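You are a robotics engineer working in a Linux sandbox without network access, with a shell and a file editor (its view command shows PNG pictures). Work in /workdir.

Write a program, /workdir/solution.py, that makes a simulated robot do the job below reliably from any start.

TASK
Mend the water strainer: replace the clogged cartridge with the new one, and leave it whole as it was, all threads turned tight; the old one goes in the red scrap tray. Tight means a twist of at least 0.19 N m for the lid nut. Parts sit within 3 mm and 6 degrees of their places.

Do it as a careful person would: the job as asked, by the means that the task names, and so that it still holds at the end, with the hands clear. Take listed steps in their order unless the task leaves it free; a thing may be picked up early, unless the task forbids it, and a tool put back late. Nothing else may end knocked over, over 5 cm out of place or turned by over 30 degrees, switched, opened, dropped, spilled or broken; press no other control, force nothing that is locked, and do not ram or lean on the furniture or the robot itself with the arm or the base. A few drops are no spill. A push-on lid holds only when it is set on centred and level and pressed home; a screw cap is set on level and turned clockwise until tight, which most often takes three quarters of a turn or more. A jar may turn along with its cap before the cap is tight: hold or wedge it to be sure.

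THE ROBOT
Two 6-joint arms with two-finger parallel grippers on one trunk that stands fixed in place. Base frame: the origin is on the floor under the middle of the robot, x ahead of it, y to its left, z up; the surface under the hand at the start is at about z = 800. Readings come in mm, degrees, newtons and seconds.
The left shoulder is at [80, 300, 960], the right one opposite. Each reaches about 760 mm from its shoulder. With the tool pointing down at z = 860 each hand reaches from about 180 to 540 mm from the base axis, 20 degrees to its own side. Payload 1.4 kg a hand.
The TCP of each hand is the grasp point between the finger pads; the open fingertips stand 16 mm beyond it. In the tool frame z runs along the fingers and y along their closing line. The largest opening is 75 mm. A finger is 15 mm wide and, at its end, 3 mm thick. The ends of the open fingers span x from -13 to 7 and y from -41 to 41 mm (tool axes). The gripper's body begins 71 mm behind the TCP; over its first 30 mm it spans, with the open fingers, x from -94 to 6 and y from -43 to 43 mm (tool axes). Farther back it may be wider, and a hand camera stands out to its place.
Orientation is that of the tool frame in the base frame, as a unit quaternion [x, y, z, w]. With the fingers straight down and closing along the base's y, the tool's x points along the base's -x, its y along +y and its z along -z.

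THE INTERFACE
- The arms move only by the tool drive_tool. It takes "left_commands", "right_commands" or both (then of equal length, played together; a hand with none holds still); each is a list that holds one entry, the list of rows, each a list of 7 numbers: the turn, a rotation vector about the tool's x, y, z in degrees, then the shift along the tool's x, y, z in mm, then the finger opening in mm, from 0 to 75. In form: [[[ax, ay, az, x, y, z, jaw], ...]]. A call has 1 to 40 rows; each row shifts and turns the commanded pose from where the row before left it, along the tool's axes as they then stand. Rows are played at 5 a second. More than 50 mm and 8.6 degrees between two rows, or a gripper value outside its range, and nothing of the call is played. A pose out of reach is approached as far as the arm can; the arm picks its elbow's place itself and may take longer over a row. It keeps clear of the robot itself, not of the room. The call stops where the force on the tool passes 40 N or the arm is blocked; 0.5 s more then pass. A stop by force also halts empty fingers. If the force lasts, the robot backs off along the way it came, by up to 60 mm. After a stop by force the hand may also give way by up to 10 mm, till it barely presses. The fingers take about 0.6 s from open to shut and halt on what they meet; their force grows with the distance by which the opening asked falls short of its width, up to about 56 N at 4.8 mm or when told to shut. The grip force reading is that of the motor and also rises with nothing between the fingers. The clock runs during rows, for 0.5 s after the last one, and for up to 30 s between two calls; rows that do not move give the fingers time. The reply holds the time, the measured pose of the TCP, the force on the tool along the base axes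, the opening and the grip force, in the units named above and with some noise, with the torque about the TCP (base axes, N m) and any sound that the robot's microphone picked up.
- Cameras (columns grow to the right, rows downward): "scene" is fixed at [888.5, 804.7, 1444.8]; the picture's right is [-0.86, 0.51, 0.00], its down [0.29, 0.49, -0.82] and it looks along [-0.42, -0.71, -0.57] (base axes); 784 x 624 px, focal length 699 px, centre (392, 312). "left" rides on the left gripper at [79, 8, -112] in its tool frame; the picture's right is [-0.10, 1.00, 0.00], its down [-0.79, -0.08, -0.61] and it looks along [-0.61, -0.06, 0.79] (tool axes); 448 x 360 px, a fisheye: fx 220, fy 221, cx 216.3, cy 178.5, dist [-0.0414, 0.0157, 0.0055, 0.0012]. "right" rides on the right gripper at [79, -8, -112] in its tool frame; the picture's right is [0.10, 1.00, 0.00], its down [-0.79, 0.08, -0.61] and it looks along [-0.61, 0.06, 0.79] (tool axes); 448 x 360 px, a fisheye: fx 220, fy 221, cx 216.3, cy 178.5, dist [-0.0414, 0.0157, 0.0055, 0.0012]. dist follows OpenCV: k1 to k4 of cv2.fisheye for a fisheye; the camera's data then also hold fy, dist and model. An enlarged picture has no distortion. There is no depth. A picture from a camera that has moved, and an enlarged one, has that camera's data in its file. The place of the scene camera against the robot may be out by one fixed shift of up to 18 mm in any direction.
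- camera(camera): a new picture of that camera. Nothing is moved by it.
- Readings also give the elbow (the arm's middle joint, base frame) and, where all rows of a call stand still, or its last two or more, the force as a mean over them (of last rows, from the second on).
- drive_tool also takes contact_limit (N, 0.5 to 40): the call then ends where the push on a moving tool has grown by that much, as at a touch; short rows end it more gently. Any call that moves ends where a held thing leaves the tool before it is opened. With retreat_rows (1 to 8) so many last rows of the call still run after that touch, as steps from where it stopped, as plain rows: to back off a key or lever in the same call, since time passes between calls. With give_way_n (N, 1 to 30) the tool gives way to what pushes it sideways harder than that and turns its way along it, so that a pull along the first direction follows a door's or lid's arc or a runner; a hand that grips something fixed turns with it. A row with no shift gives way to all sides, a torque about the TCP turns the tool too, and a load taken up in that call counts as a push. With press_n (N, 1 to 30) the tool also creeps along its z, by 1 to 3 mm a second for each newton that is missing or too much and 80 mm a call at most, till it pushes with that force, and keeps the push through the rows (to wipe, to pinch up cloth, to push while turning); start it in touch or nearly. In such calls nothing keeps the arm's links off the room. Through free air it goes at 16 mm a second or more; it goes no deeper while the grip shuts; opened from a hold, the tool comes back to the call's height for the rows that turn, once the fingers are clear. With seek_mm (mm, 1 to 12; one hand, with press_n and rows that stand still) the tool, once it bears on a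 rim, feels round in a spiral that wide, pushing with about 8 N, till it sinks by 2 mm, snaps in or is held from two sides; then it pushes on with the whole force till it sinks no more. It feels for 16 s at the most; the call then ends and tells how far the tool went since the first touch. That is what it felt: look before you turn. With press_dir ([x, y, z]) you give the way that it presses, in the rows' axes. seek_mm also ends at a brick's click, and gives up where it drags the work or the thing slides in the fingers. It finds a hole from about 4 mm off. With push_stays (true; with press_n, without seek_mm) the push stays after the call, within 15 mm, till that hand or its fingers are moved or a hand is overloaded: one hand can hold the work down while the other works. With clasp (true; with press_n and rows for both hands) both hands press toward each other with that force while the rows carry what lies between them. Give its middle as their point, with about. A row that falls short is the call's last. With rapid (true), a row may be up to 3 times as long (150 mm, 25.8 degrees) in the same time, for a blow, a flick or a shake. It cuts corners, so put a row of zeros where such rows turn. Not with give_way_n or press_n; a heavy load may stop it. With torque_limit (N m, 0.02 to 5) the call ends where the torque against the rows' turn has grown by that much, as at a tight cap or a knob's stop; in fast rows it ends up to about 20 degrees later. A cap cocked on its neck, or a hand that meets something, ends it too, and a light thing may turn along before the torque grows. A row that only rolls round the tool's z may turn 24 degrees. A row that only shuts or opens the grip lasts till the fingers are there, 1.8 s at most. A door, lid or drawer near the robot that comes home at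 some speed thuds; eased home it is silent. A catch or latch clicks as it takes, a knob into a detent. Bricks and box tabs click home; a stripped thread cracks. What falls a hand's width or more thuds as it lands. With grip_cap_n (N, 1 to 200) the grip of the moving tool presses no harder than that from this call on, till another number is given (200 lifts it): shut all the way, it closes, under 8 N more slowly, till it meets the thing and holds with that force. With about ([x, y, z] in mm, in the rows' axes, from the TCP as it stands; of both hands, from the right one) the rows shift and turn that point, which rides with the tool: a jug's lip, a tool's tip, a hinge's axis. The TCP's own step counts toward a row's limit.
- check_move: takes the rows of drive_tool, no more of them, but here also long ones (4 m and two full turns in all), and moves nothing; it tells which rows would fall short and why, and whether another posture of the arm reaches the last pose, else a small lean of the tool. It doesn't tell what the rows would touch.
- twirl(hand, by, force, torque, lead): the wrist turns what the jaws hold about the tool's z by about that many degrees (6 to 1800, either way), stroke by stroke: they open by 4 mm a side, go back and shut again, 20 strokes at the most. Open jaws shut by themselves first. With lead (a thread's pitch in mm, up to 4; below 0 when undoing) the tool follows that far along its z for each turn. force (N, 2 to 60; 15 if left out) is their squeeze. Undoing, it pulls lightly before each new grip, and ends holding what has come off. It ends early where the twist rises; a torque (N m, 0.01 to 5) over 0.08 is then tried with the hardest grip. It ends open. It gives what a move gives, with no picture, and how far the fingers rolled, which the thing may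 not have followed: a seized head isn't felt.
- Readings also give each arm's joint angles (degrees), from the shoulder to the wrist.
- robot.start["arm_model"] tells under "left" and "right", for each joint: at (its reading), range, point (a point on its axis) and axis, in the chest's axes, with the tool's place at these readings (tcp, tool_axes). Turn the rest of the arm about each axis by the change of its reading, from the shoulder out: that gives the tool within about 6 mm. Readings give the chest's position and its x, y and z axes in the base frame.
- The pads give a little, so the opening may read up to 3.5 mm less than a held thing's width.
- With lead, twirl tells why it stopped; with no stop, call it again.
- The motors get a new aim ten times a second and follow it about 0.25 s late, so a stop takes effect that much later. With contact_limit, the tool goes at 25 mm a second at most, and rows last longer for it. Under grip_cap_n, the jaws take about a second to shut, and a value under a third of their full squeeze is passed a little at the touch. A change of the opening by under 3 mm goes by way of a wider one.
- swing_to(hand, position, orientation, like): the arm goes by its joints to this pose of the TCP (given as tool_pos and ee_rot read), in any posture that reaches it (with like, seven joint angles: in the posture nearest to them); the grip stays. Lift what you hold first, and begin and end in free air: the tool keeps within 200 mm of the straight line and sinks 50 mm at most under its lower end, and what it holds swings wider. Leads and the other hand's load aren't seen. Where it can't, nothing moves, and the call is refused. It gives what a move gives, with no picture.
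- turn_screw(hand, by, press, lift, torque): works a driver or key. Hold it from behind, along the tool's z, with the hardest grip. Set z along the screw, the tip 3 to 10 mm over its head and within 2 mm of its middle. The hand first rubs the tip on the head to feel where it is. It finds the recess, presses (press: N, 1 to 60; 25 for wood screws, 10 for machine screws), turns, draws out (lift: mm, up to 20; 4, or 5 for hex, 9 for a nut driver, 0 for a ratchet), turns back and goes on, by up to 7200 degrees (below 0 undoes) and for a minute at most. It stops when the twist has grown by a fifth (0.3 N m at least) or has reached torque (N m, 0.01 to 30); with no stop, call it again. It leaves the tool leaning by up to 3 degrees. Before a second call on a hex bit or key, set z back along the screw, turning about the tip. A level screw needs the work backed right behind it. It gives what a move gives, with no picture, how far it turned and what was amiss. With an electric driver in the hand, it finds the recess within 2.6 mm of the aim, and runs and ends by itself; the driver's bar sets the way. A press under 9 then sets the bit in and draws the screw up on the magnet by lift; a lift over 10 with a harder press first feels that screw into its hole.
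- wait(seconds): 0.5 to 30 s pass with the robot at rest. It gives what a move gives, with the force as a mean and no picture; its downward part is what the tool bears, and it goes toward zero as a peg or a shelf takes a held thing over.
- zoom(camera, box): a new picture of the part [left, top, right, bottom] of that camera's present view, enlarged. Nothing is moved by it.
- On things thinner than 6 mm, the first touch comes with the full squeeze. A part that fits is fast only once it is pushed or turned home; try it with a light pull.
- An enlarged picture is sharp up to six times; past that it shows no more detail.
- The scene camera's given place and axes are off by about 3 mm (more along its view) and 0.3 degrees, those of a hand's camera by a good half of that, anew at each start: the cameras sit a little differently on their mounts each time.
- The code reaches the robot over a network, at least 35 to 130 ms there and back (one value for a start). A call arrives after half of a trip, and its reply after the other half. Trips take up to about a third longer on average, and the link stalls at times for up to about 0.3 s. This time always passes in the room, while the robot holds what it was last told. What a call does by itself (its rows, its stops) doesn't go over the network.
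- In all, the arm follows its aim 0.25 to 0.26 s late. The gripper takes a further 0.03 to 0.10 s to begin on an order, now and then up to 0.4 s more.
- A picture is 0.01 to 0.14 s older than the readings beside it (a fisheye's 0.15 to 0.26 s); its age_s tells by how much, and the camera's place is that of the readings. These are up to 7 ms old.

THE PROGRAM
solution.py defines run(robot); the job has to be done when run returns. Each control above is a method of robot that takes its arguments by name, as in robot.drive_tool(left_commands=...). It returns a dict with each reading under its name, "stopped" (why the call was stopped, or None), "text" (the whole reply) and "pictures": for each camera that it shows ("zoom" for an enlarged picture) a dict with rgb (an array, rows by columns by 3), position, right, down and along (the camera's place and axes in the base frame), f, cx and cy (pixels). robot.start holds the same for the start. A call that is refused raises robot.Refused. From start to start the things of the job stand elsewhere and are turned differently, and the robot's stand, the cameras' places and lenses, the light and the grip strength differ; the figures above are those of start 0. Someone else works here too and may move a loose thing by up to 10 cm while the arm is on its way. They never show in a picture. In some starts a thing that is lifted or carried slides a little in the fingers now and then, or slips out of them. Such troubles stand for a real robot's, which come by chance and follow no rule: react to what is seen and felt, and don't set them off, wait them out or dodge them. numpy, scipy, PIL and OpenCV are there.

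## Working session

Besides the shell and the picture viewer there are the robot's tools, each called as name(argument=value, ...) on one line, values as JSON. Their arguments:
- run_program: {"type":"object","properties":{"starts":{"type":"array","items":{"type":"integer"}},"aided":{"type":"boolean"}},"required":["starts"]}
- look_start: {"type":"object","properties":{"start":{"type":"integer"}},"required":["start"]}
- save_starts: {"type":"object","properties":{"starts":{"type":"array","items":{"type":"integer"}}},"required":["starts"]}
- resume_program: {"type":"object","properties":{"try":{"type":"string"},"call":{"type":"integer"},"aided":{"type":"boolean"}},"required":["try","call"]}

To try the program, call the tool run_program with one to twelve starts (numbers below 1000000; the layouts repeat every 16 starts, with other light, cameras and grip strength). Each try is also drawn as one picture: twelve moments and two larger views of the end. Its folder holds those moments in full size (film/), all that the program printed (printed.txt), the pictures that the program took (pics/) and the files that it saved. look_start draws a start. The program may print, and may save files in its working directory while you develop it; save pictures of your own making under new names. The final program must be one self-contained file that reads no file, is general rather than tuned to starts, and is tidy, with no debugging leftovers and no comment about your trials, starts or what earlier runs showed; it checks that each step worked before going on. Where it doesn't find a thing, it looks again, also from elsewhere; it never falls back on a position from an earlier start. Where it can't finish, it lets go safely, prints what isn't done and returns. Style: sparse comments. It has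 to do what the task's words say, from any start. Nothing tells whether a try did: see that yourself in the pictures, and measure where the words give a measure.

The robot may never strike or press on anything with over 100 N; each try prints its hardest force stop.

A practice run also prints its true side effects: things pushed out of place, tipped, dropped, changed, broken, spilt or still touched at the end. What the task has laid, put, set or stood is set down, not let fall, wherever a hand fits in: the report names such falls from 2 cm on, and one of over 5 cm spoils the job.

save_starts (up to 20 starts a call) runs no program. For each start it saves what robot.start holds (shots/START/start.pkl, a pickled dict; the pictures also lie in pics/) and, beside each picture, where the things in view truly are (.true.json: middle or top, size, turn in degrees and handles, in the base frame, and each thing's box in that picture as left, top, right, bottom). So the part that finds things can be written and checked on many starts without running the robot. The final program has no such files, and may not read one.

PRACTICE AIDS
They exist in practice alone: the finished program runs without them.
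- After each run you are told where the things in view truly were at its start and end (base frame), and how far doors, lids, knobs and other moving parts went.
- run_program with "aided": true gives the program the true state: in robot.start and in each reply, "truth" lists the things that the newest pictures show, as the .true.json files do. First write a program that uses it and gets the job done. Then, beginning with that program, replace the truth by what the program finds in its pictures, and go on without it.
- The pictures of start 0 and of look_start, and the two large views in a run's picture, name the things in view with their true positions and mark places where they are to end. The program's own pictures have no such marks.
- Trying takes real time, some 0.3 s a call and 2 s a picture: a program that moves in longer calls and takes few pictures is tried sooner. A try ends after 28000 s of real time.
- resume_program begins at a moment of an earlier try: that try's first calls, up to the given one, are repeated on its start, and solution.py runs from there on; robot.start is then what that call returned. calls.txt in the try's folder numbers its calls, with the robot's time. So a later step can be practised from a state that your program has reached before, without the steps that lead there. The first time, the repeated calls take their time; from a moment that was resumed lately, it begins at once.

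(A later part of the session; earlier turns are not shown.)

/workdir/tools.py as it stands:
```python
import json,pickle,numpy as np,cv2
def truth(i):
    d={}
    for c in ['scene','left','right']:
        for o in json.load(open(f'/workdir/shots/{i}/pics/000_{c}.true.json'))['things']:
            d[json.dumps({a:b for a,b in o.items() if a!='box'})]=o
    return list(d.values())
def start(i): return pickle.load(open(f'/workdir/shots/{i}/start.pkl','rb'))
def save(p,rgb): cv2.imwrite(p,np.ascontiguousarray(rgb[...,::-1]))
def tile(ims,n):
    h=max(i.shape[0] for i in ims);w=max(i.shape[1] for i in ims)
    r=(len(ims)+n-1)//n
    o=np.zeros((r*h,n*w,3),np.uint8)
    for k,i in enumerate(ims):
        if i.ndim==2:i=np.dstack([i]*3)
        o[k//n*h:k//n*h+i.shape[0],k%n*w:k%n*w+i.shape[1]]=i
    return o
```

View /workdir/v/sc0.png

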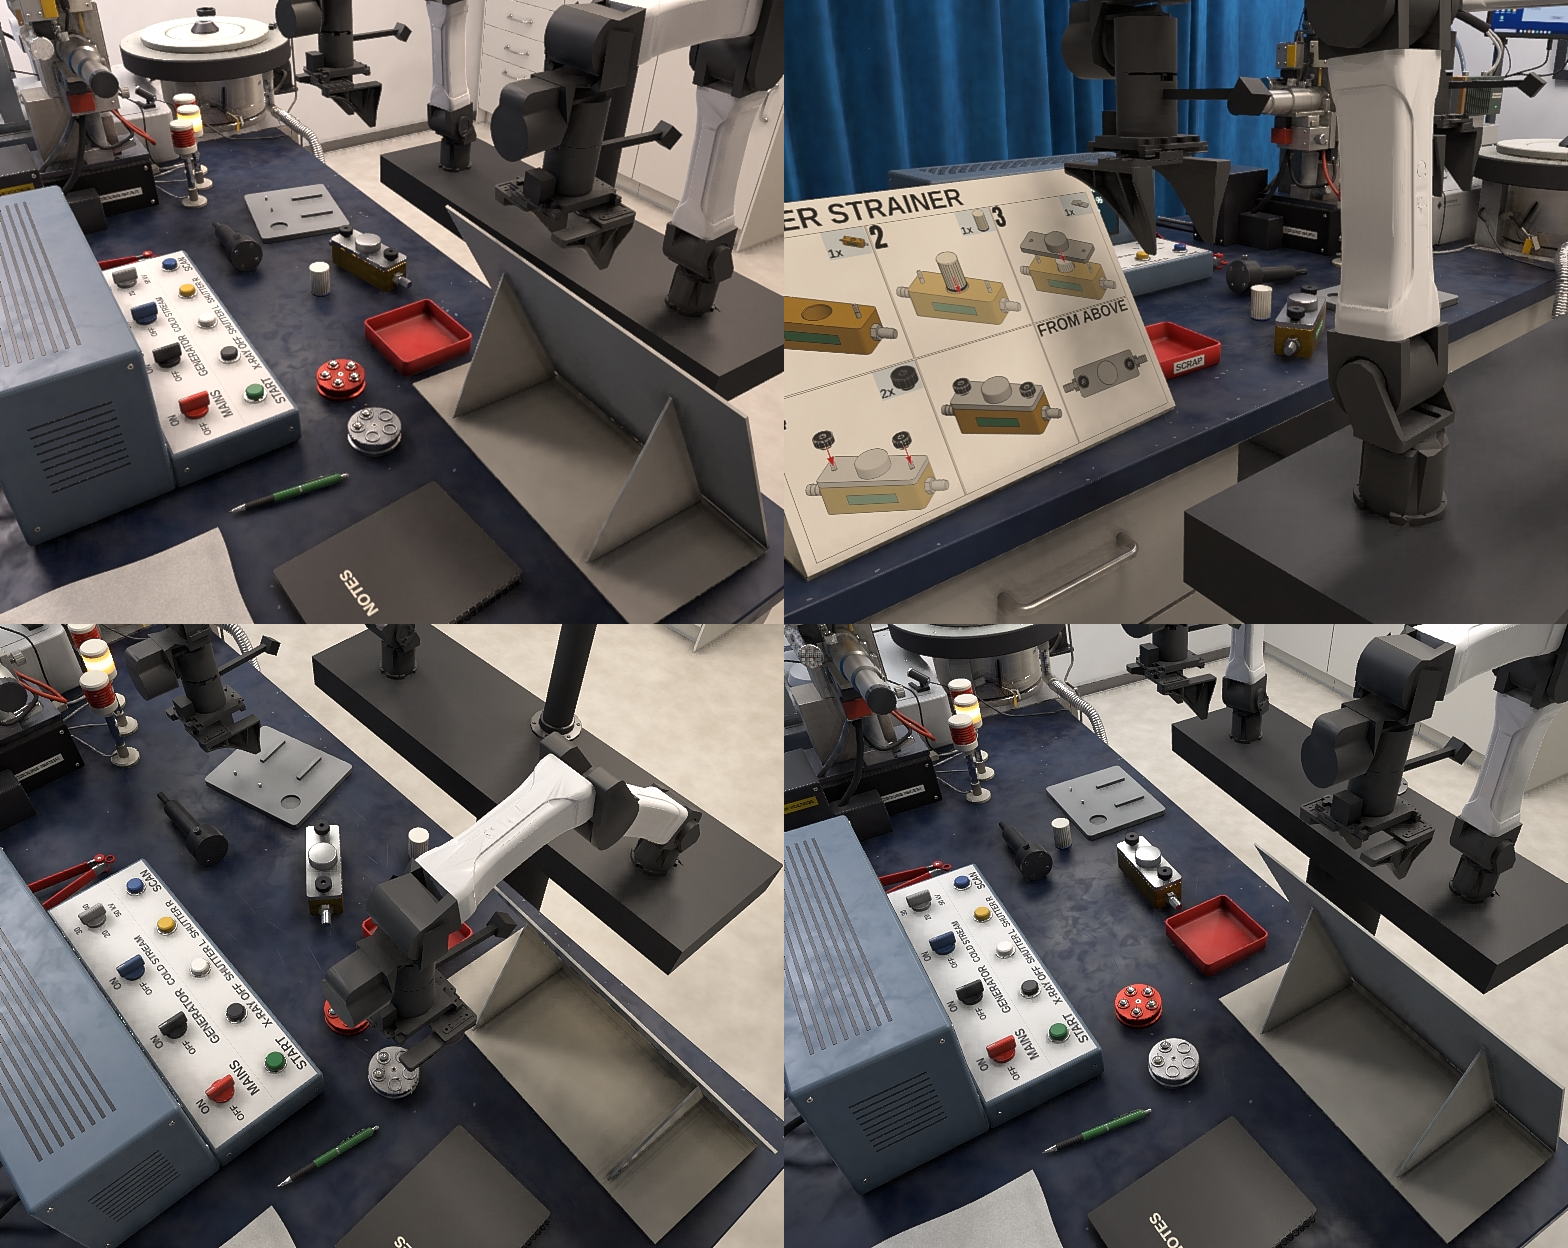

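View /workdir/v/sc1.png

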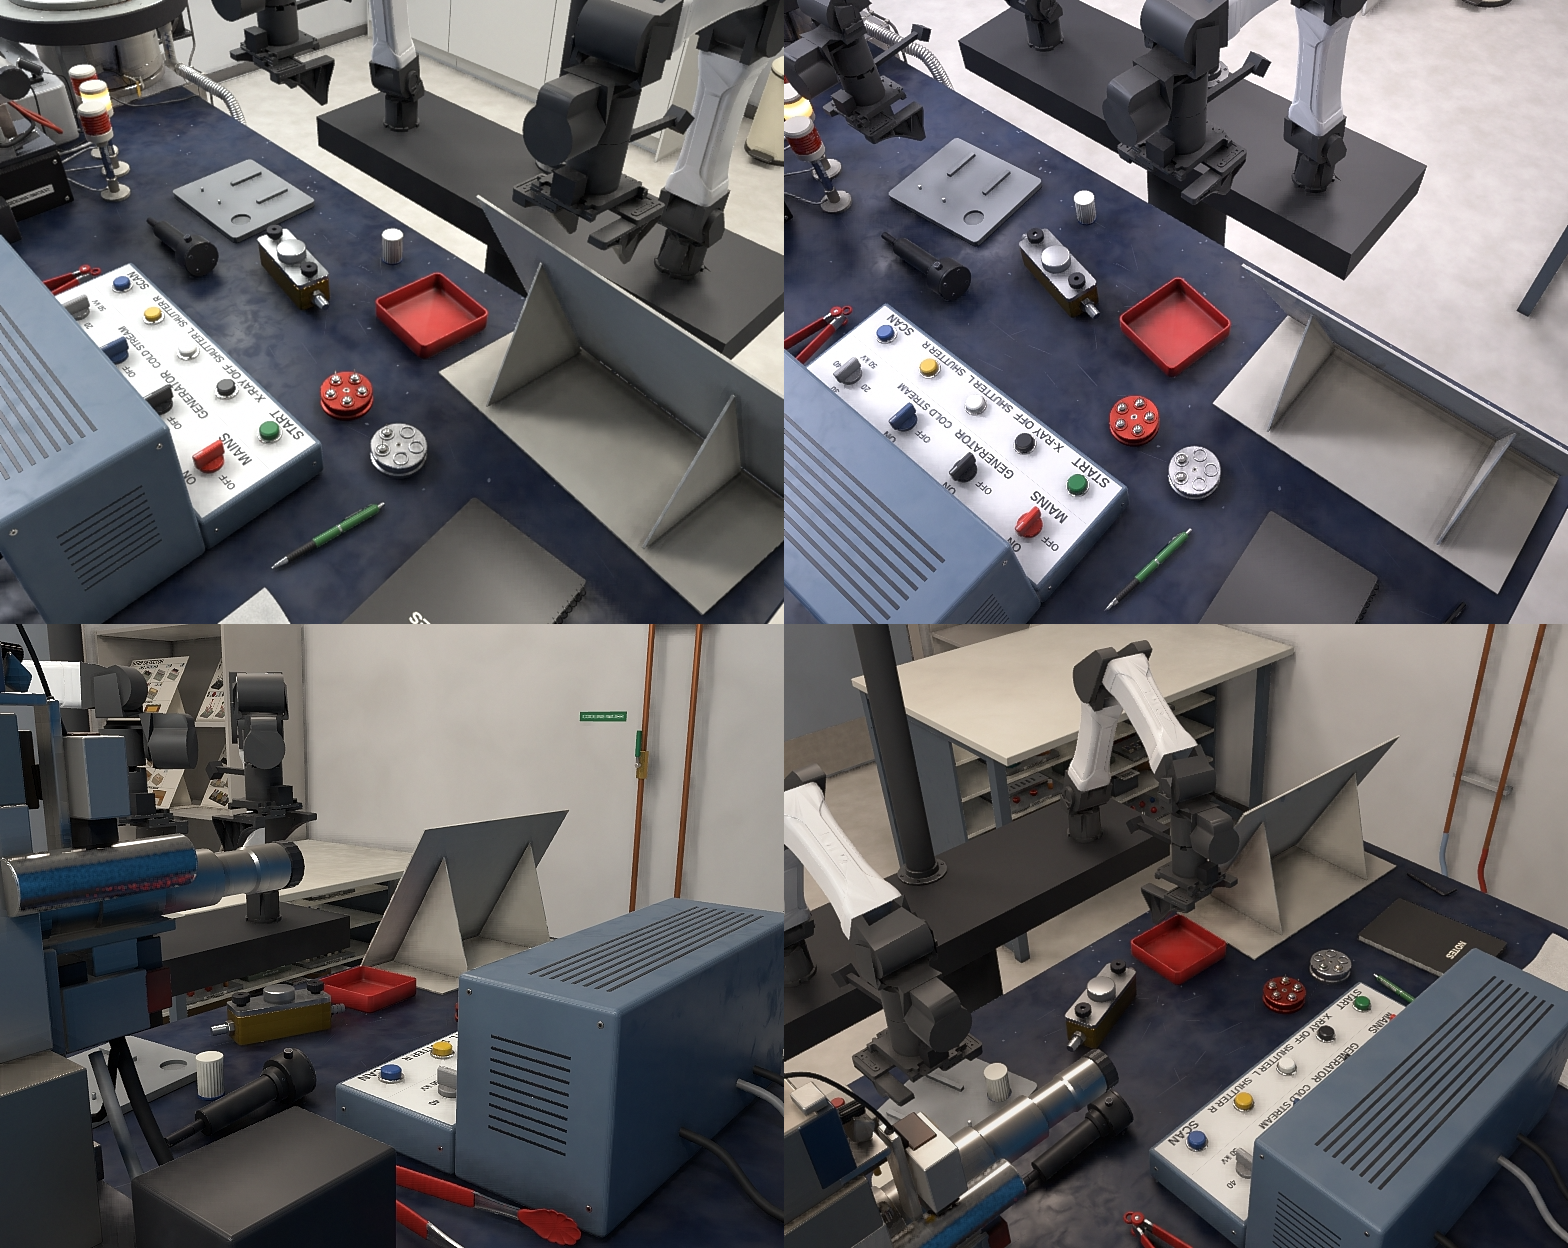

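View /workdir/v/sc2.png

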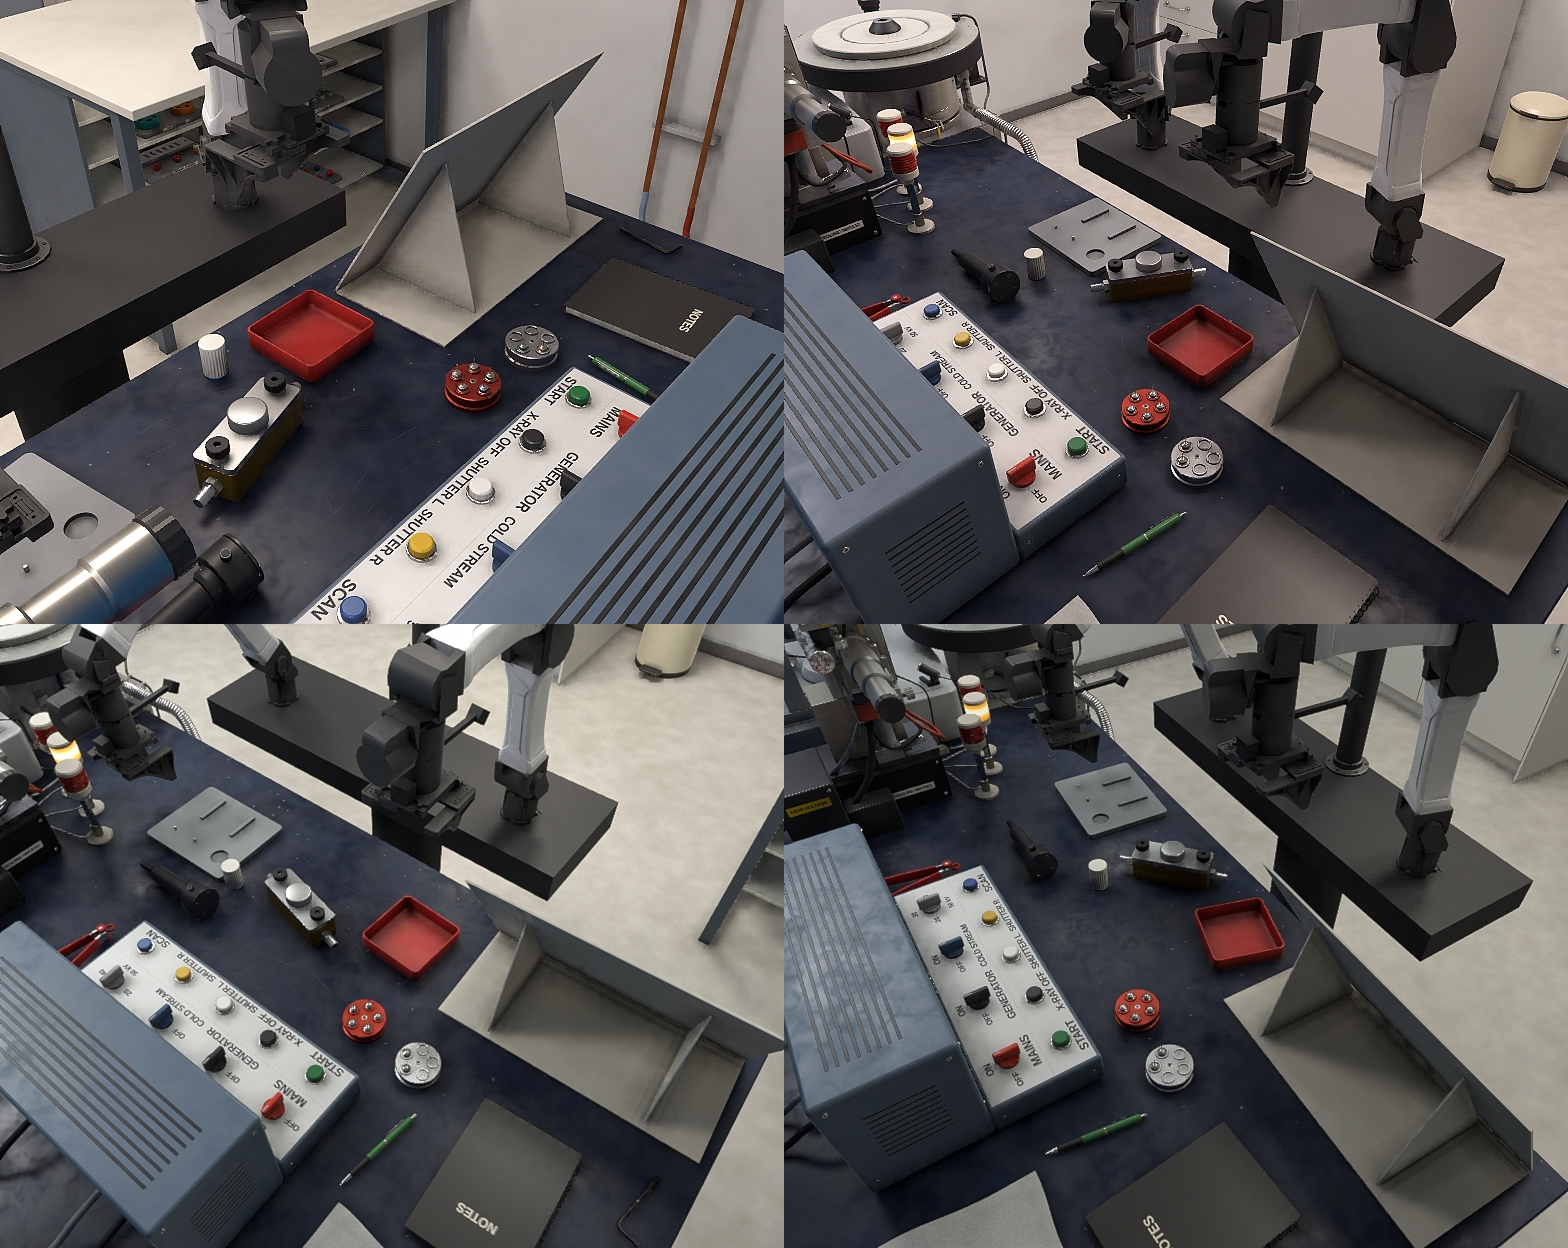

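View /workdir/v/sc3.png

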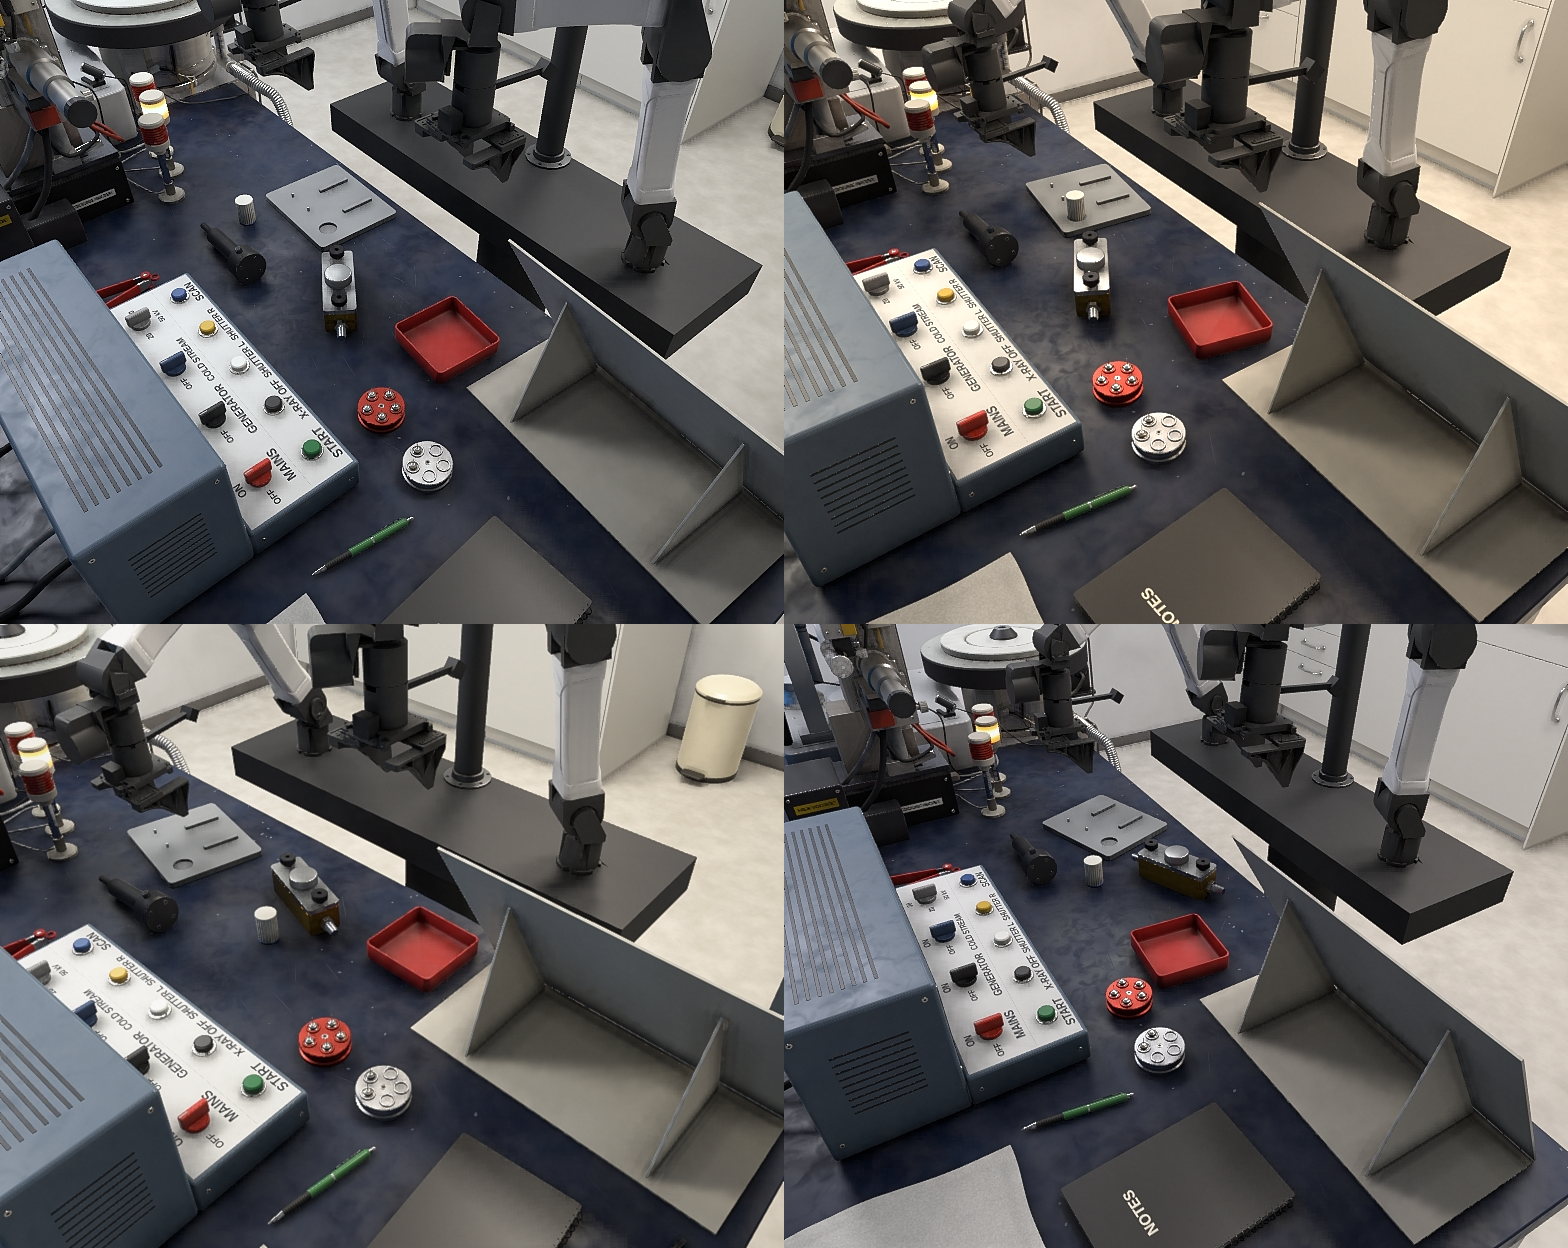

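```bash
cd /workdir; python3 -c "
from tools import *
save('v/h.png',tile([start(i)['pictures'][c]['rgb'] for i in [0,2,6,7,9,13] for c in ['left','right']],4))
for i in range(16):
    s=start(i); print(i,[ (np.round(s['pictures'][c]['f'],1),s['pictures'][c]['cx'],s['pictures'][c]['cy'],s['pictures'][c]['dist']) for c in ['right']], s['right_ee_rot'],s['left_ee_rot'])
from scipy.spatial.transform import Rotation as R
for i in range(16):
    s=start(i)
    for h in ['right','left']:
        r=R.from_quat(s[h+'_ee_rot']).as_matrix(); p=s['pictures'][h]
        print(i,h,np.round(r.T@(p['position']-s[h+'_tool_pos']),1),np.round(r.T@p['along'],3),np.round(r.T@p['right'],3),end=' | ')
    print()
"
```

```text
0 [(np.float64(220.0), 216.3, 178.5, array([-0.0414,  0.0157,  0.0055,  0.0012]))] [-0.003, 1.0, 0.005, 0.003] [0.009, 1.0, -0.006, 0.004]
1 [(np.float64(220.0), 216.3, 178.5, array([-0.0414,  0.0157,  0.0055,  0.0012]))] [-0.002, 1.0, 0.0, 0.011] [0.003, 1.0, -0.007, 0.003]
2 [(np.float64(220.0), 216.3, 178.5, array([-0.0414,  0.0157,  0.0055,  0.0012]))] [-0.005, 1.0, -0.004, 0.002] [-0.008, 1.0, -0.005, 0.007]
3 [(np.float64(220.0), 216.3, 178.5, array([-0.0414,  0.0157,  0.0055,  0.0012]))] [-0.004, 1.0, -0.003, 0.005] [0.011, 1.0, 0.006, 0.002]
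4 [(np.float64(220.0), 216.3, 178.5, array([-0.0414,  0.0157,  0.0055,  0.0012]))] [0.0, 1.0, 0.007, 0.002] [0.005, 1.0, 0.007, 0.003]
5 [(np.float64(220.0), 216.3, 178.5, array([-0.0414,  0.0157,  0.0055,  0.0012]))] [-0.007, 1.0, 0.004, 0.003] [0.002, 1.0, 0.006, 0.004]
6 [(np.float64(220.0), 216.3, 178.5, array([-0.0414,  0.0157,  0.0055,  0.0012]))] [-0.004, 1.0, 0.0, 0.001] [0.003, 1.0, -0.007, 0.002]
7 [(np.float64(220.0), 216.3, 178.5, array([-0.0414,  0.0157,  0.0055,  0.0012]))] [-0.006, 1.0, -0.005, 0.002] [0.004, 1.0, -0.001, -0.018]
8 [(np.float64(220.0), 216.3, 178.5, array([-0.0414,  0.0157,  0.0055,  0.0012]))] [-0.001, 1.0, 0.006, 0.004] [0.004, 1.0, -0.003, 0.003]
9 [(np.float64(220.0), 216.3, 178.5, array([-0.0414,  0.0157,  0.0055,  0.0012]))] [-0.004, 1.0, 0.001, 0.003] [0.004, 1.0, 0.001, 0.004]
10 [(np.float64(220.0), 216.3, 178.5, array([-0.0414,  0.0157,  0.0055,  0.0012]))] [-0.002, 1.0, 0.004, 0.005] [0.003, 1.0, -0.006, 0.003]
11 [(np.float64(220.0), 216.3, 178.5, array([-0.0414,  0.0157,  0.0055,  0.0012]))] [-0.003, 1.0, -0.005, 0.003] [0.003, 1.0, -0.008, 0.001]
12 [(np.float64(220.0), 216.3, 178.5, array([-0.0414,  0.0157,  0.0055,  0.0012]))] [-0.005, 1.0, 0.005, 0.019] [0.003, 1.0, 0.0, 0.006]
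13 [(np.float64(220.0), 216.3, 178.5, array([-0.0414,  0.0157,  0.0055,  0.0012]))] [-0.008, 1.0, -0.005, 0.003] [0.002, 1.0, -0.007, 0.001]
14 [(np.float64(220.0), 216.3, 178.5, array([-0.0414,  0.0157,  0.0055,  0.0012]))] [-0.003, 1.0, -0.006, 0.003] [0.003, 1.0, -0.007, 0.001]
15 [(np.float64(220.0), 216.3, 178.5, array([-0.0414,  0.0157,  0.0055,  0.0012]))] [-0.002, 1.0, 0.005, 0.002] [0.002, 1.0, 0.002, 0.004]
0 right [  79.6   -7.  -112.7] [-0.609  0.06   0.791] [0.098 0.995 0.   ] | 0 left [  78.9    8.1 -112.5] [-0.61  -0.059  0.79 ] [-0.096  0.995  0.001] | 
1 right [  77.7   -8.1 -112.2] [-0.61   0.059  0.79 ] [0.097 0.995 0.001] | 1 left [  78.9    6.9 -112.5] [-0.61  -0.059  0.79 ] [-0.097  0.995 -0.001] | 
2 right [  79.5   -7.9 -112.3] [-0.608  0.057  0.792] [0.098 0.995 0.003] | 2 left [  79.3    8.1 -112.3] [-0.609 -0.062  0.791] [-0.099  0.995  0.002] | 
3 right [  80.1   -7.2 -112.4] [-0.611  0.063  0.789] [ 0.098  0.995 -0.003] | 3 left [  79.2    8.1 -112.4] [-0.61  -0.056  0.79 ] [-0.096  0.995 -0.003] | 
4 right [  77.9   -7.3 -112. ] [-0.608  0.062  0.792] [ 0.098  0.995 -0.002] | 4 left [  78.5    7.8 -112.2] [-0.609 -0.059  0.791] [-0.098  0.995 -0.001] | 
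5 right [  78.    -8.1 -112.5] [-0.609  0.058  0.791] [0.099 0.995 0.003] | 5 left [  79.2    7.1 -112.4] [-0.61  -0.061  0.79 ] [-0.098  0.995  0.001] | 
6 right [  77.6   -7.3 -112.2] [-0.611  0.061  0.789] [ 0.098  0.995 -0.001] | 6 left [  78.3    7.4 -112.4] [-0.61  -0.059  0.79 ] [-0.096  0.995  0.   ] | 
7 right [  80.1   -7.5 -112.3] [-0.61  0.06  0.79] [0.1   0.995 0.001] | 7 left [  79.2    8.5 -112.2] [-0.61  -0.058  0.791] [-0.096  0.995 -0.   ] | 
8 right [  77.8   -8.6 -112.4] [-0.608  0.061  0.791] [ 0.099  0.995 -0.001] | 8 left [  78.8    7.1 -112.4] [-0.608 -0.058  0.792] [-0.097  0.995 -0.002] | 
9 right [  78.7   -8.9 -112.1] [-0.611  0.06   0.789] [ 0.097  0.995 -0.001] | 9 left [  79.2    7.6 -112.2] [-0.611 -0.06   0.79 ] [-0.099  0.995 -0.001] | 
10 right [  79.3   -7.1 -112.6] [-0.61   0.059  0.79 ] [0.097 0.995 0.   ] | 10 left [  78.8    8.2 -112.3] [-0.61  -0.059  0.79 ] [-0.096  0.995 -0.   ] | 
11 right [  79.8   -8.5 -112.3] [-0.61   0.058  0.79 ] [0.097 0.995 0.002] | 11 left [  79.3    8.1 -112.2] [-0.61 -0.06  0.79] [-0.099  0.995 -0.   ] | 
12 right [  80.2   -8.5 -112.3] [-0.61   0.061  0.79 ] [ 0.097  0.995 -0.002] | 12 left [  79.3    8.  -112.5] [-0.609 -0.059  0.791] [-0.098  0.995 -0.001] | 
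13 right [  78.2   -8.9 -112.4] [-0.609  0.059  0.791] [0.098 0.995 0.001] | 13 left [  79.5    7.3 -112.2] [-0.61 -0.06  0.79] [-0.098  0.995 -0.   ] | 
14 right [  78.4   -7.  -112.5] [-0.608  0.059  0.792] [0.098 0.995 0.   ] | 14 left [  78.1    7.7 -112.2] [-0.608 -0.06   0.792] [-0.098  0.995  0.001] | 
15 right [  79.3   -6.3 -112.3] [-0.608  0.061  0.791] [ 0.099  0.995 -0.001] | 15 left [  78.6    8.  -112.2] [-0.61  -0.058  0.79 ] [-0.095  0.995  0.001] | 
```

View /workdir/v/h.png

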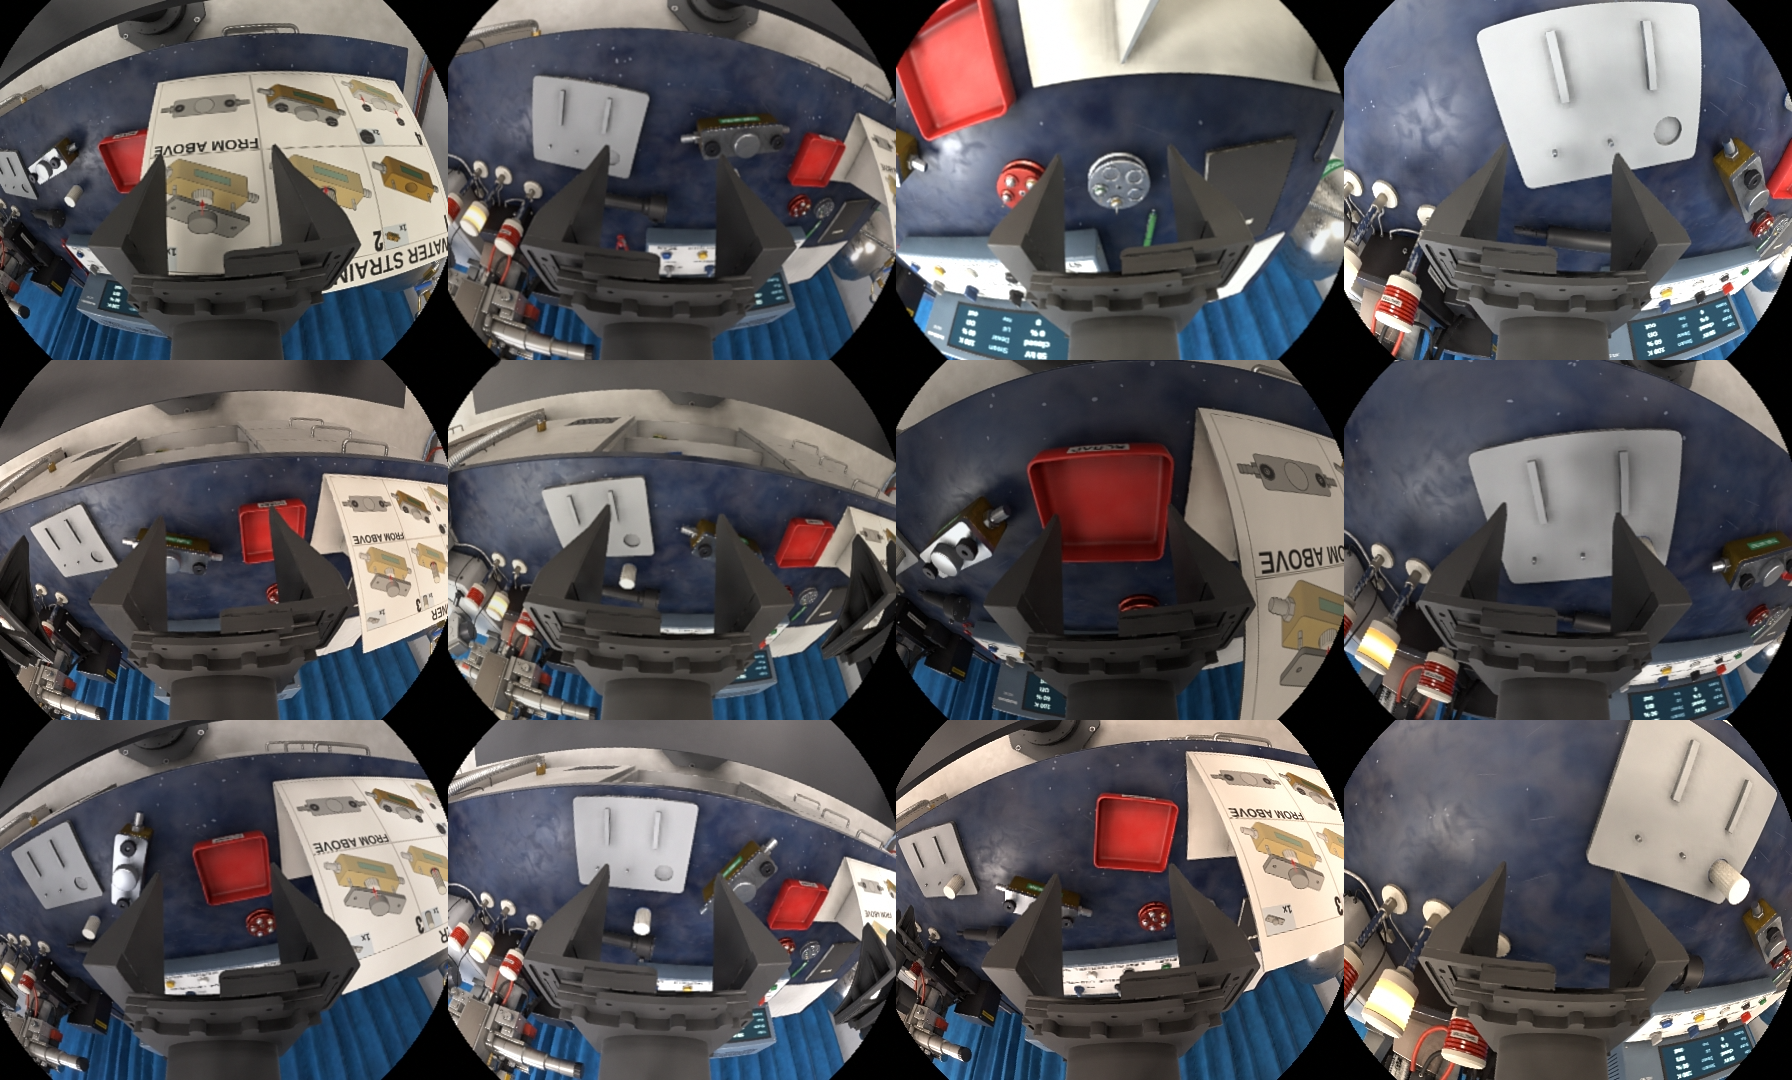

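```bash
cd /workdir; cat > solution.py <<'E'
import numpy as np, pickle, os, time
from scipy.spatial.transform import Rotation as Rot
LOG=[]
def down(yaw):
    return (Rot.from_euler('z',yaw,degrees=True)*Rot.from_quat([0,1,0,0])).as_matrix()
def run(robot):
    print(os.getcwd(), os.listdir('.'))
    s=robot.start
    print(s.keys())
    T={o['name']:o for o in s['truth']} if isinstance(s['truth'],list) else s['truth']
    print(T)
    h='right'
    st={'r':s,'p':np.array(s[h+'_tool_pos']),'R':Rot.from_quat(s[h+'_ee_rot']).as_matrix()}
    def rec(tag,r):
        LOG.append((tag,r)); st['r']=r
        print(tag, r['text'].replace('\n',' | ')[:1500], list(r.get('pictures',{}).keys()))
        pickle.dump(LOG,open('log.pkl','wb'))
    def go(p,R,jaw=75,hold=2):
        p=np.array(p,float)
        rv=Rot.from_matrix(st['R'].T@R).as_rotvec(degrees=True)
        n=int(max(1,np.ceil(np.linalg.norm(p-st['p'])/25),np.ceil(np.linalg.norm(rv)/7)))
        rows=[];Rc=st['R'];d=(p-st['p'])/n
        for i in range(n):
            rows.append([*(rv/n),*(Rc.T@d),jaw]); Rc=Rc@Rot.from_rotvec(rv/n,degrees=True).as_matrix()
        rows+=[[0,0,0,0,0,0,jaw]]*hold
        r=robot.drive_tool(**{h+'_commands':[[list(map(float,x)) for x in rows]]})
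        st['p'],st['R']=p,R
        rec(f'go {p}',r)
        print('   err',np.round(np.array(r[h+'_tool_pos'])-p,1),np.round((Rot.from_quat(r[h+'_ee_rot'])*Rot.from_matrix(R).inv()).as_rotvec(degrees=True),2))
    def shots(boxes):
        rec('cam',robot.camera(camera=h))
        for b in boxes: rec('zoom',robot.zoom(camera=h,box=b))
    b=T['strainer body'];c=np.array(b['centre']);yaw=b['yaw']+90
    go([c[0],c[1],960],down(yaw)); shots([[120,60,320,220]])
    go([c[0],c[1],910],down(yaw)); shots([[110,50,330,230],[170,100,270,180]])
    go([c[0],c[1],910],down(yaw)); go([c[0],c[1],910],down(yaw))
    n=np.array([391,-159,0])
    go([n[0],n[1],895],down(yaw)); shots([[110,50,330,230],[170,100,270,180]])
    go([n[0],n[1],895],down(yaw),jaw=0); shots([[110,50,330,230],[170,100,270,180]])
    go([n[0],n[1],930],down(yaw))
    b=T['spares board'];c=np.array(b['centre']);yaw=b['yaw']+90
    go([c[0]+40,c[1],930],down(yaw)); shots([[90,0,350,210]])
    go([c[0]+60,c[1],870],down(yaw)); shots([[90,0,350,210],[150,80,290,190]])
    go([c[0]+60,c[1],930],down(yaw));
    go([478,-89,900],down(0)); shots([[150,80,290,200]])
    rec('z',robot.zoom(camera='scene',box=[230,170,430,320]))
E
```

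```text
(no output)
```

run_program(starts=[0], aided=true)

```text
start 0: the program ran to its end; ended at 21 s after 30 calls; force stops 0; side effects: none; picture: runs/002_start0/film.png
truly, at the start (base frame, mm): strainer body middle [378.0, -104.0, 830.0], turned -77.0 degrees; new cartridge middle [478.0, -89.0, 825.0], turned 152.0 degrees; strainer lid middle [378.0, -104.0, 854.0], turned -77.0 degrees; lid nut middle [365.0, -50.0, 858.0], turned -77.0 degrees; lid nut middle [391.0, -159.0, 858.0], turned -77.0 degrees; red scrap tray top [418.0, 113.0, 804.0], turned -89.0 degrees; strainer leaflet middle [383.0, 401.0, 933.0], turned -92.0 degrees; spares board middle [395.0, -372.0, 810.0], turned -101.0 degrees; scrap tray middle [418.0, 113.0, 815.0], turned -89.0 degrees; tool head middle [555.0, -304.0, 825.0], turned 147.0 degrees; green sample pin middle [570.0, 229.0, 831.0], turned -90.0 degrees; yellow sample pin middle [548.0, 157.0, 831.0], turned -90.0 degrees; silver sample puck middle [570.0, 250.0, 812.0], turned -90.0 degrees; white sample pin middle [540.0, 133.0, 831.0], turned -90.0 degrees; yellow sample pin middle [590.0, 243.0, 831.0], turned -90.0 degrees; green sample pin middle [572.0, 157.0, 831.0], turned -90.0 degrees
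truly, at the end (base frame, mm): strainer body middle [378.0, -104.0, 830.0], turned -77.0 degrees; new cartridge middle [478.0, -89.0, 825.0], turned 152.0 degrees; strainer lid middle [378.0, -104.0, 854.0], turned -77.0 degrees; lid nut middle [365.0, -50.0, 858.0], turned -77.0 degrees; lid nut middle [391.0, -159.0, 858.0], turned -77.0 degrees; red scrap tray top [418.0, 113.0, 804.0], turned -89.0 degrees; tool head middle [555.0, -304.0, 825.0], turned 147.0 degrees; strainer leaflet middle [383.0, 401.0, 933.0], turned -92.0 degrees; right shutter button middle [688.0, -110.0, 863.0], slid to -0.0 (shut 0.0, open 3.0); left shutter button middle [688.0, -20.0, 863.0], slid to -0.0 (shut 0.0, open 3.0); scan button middle [688.0, -200.0, 863.0], slid to -0.0 (shut 0.0, open 3.0); scrap tray middle [418.0, 113.0, 815.0], turned -89.0 degrees; red sample pin middle [560.0, 119.0, 831.0], turned -90.0 degrees; white sample pin middle [540.0, 133.0, 831.0], turned -90.0 degrees; blue sample pin middle [580.0, 133.0, 831.0], turned -90.0 degrees; red sample puck middle [560.0, 140.0, 812.0], turned -90.0 degrees
truly, parts that move: right shutter button slides from 0 (shut) to 3 (open) mm: -0 at the start, -0 to -0 on the way, -0 at the end; left shutter button slides from 0 (shut) to 3 (open) mm: -0 at the start, -0 to -0 on the way, -0 at the end; scan button slides from 0 (shut) to 3 (open) mm: -0 at the start, -0 to -0 on the way, -0 at the end; left mirror knob turns from -150 (shut) to 150 (open) degrees: 0 at the start, 0 to 0 on the way, 0 at the end
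0.1, 0.9] | right_elbow: [250.8, -335.3, 1160.5] | right joints allow a turn about the tool's z of: [120.0, -120.0] | chest position: [0.1, 0.1, 960.0] | chest axes: [[1.0, 0.0, 0.0], [0.0, 1.0, 0.0], [0.0, 0.0, 1.0]] []
   err [ 0.1 -0.2  9.7] [-0.33 -1.   -0.36]
cam taken ['right']
zoom 1.06 times; it has an f, cx and cy of its own ['zoom']
zoom 2.83 times; it has an f, cx and cy of its own ['zoom']
go [ 455. -372.  930.] t: 18.1 | left_tool_pos: [306.6, 296.6, 1028.6] | left_ee_rot: [0.009, 1.0, -0.006, 0.004] | left_ft_force: [0.0, -0.7, 0.7] | left_mean force: [0.28, 0.16, -0.05] | left_ft_torque: [-0.01, 0.02, -0.02] | left_grip_width: 75.0 | left_grasp_force: 0.0 | left_joint angles: [0.4, 4.4, 0.0, 88.7, 86.3, 89.3, -0.6] | left_elbow: [101.6, 299.7, 1222.4] | right_tool_pos: [452.7, -371.4, 925.8] | right_ee_rot: [0.099, 0.995, -0.001, -0.003] | right_ft_force: [-4.0, 1.1, -2.1] | right_mean force: [-3.1, 0.54, -1.66] | right_ft_torque: [0.02, -0.05, -0.01] | right_grip_width: 74.9 | right_grasp_force: 0.1 | right_joint angles: [-10.4, 40.7, 0.0, 61.8, 77.8, 90.1, 0.9] | right_elbow: [250.8, -335.3, 1160.5] | right joints allow a turn about the tool's z of: [120.0, -120.0] | chest position: [0.1, 0.1, 960.0] | chest axes: [[1.0, 0.0, 0.0], [0.0, 1.0, 0.0], [0.0, 0.0, 1.0]] []
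   err [-2.3  0.6 -4.2] [-0.08  0.35 -0.36]
go [478. -89. 900.] t: 21.1 | left_tool_pos: [306.6, 296.6, 1028.6] | left_ee_rot: [0.009, 1.0, -0.006, 0.004] | left_ft_force: [0.9, -0.3, 0.6] | left_ft_torque: [0.0, -0.02, 0.01] | left_grip_width: 75.0 | left_grasp_force: 0.1 | left_joint angles: [0.4, 4.4, 0.0, 88.7, 86.3, 89.3, -0.6] | left_elbow: [101.6, 299.7, 1222.4] | right_tool_pos: [476.5, -108.0, 908.0] | right_ee_rot: [-0.002, 1.0, 0.008, 0.011] | right_ft_force: [-4.4, -2.4, -0.4] | right_ft_torque: [0.03, -0.03, 0.06] | right_grip_width: 74.9 | right_grasp_force: 0.1 | right_joint angles: [22.5, 58.9, 0.0, 32.8, 86.8, 89.6, 22.3] | right_elbow: [287.4, -207.5, 1096.8] | right hand out of reach, approached as far as the arm can: row 12 (row 12: joint 4 at its end (1 is at the shoulder); short by 20.0 mm and 1.0 degrees) | right joints allow a turn about the tool's z of: [90.0, -10.0] | chest position: [0.1, 0.1, 960.0] | chest axes: [[1.0, 0.0, 0.0], [0.0, 1.0, 0.0], [0.0, 0.0, 1.0]] []
   err [ -1.5 -19.    8. ] [ 0.92 -1.26  0.23]
cam taken ['right']
zoom 2.83 times; it has an f, cx and cy of its own ['zoom']
z 3.92 times; it has an f, cx and cy of its own ['zoom']
```

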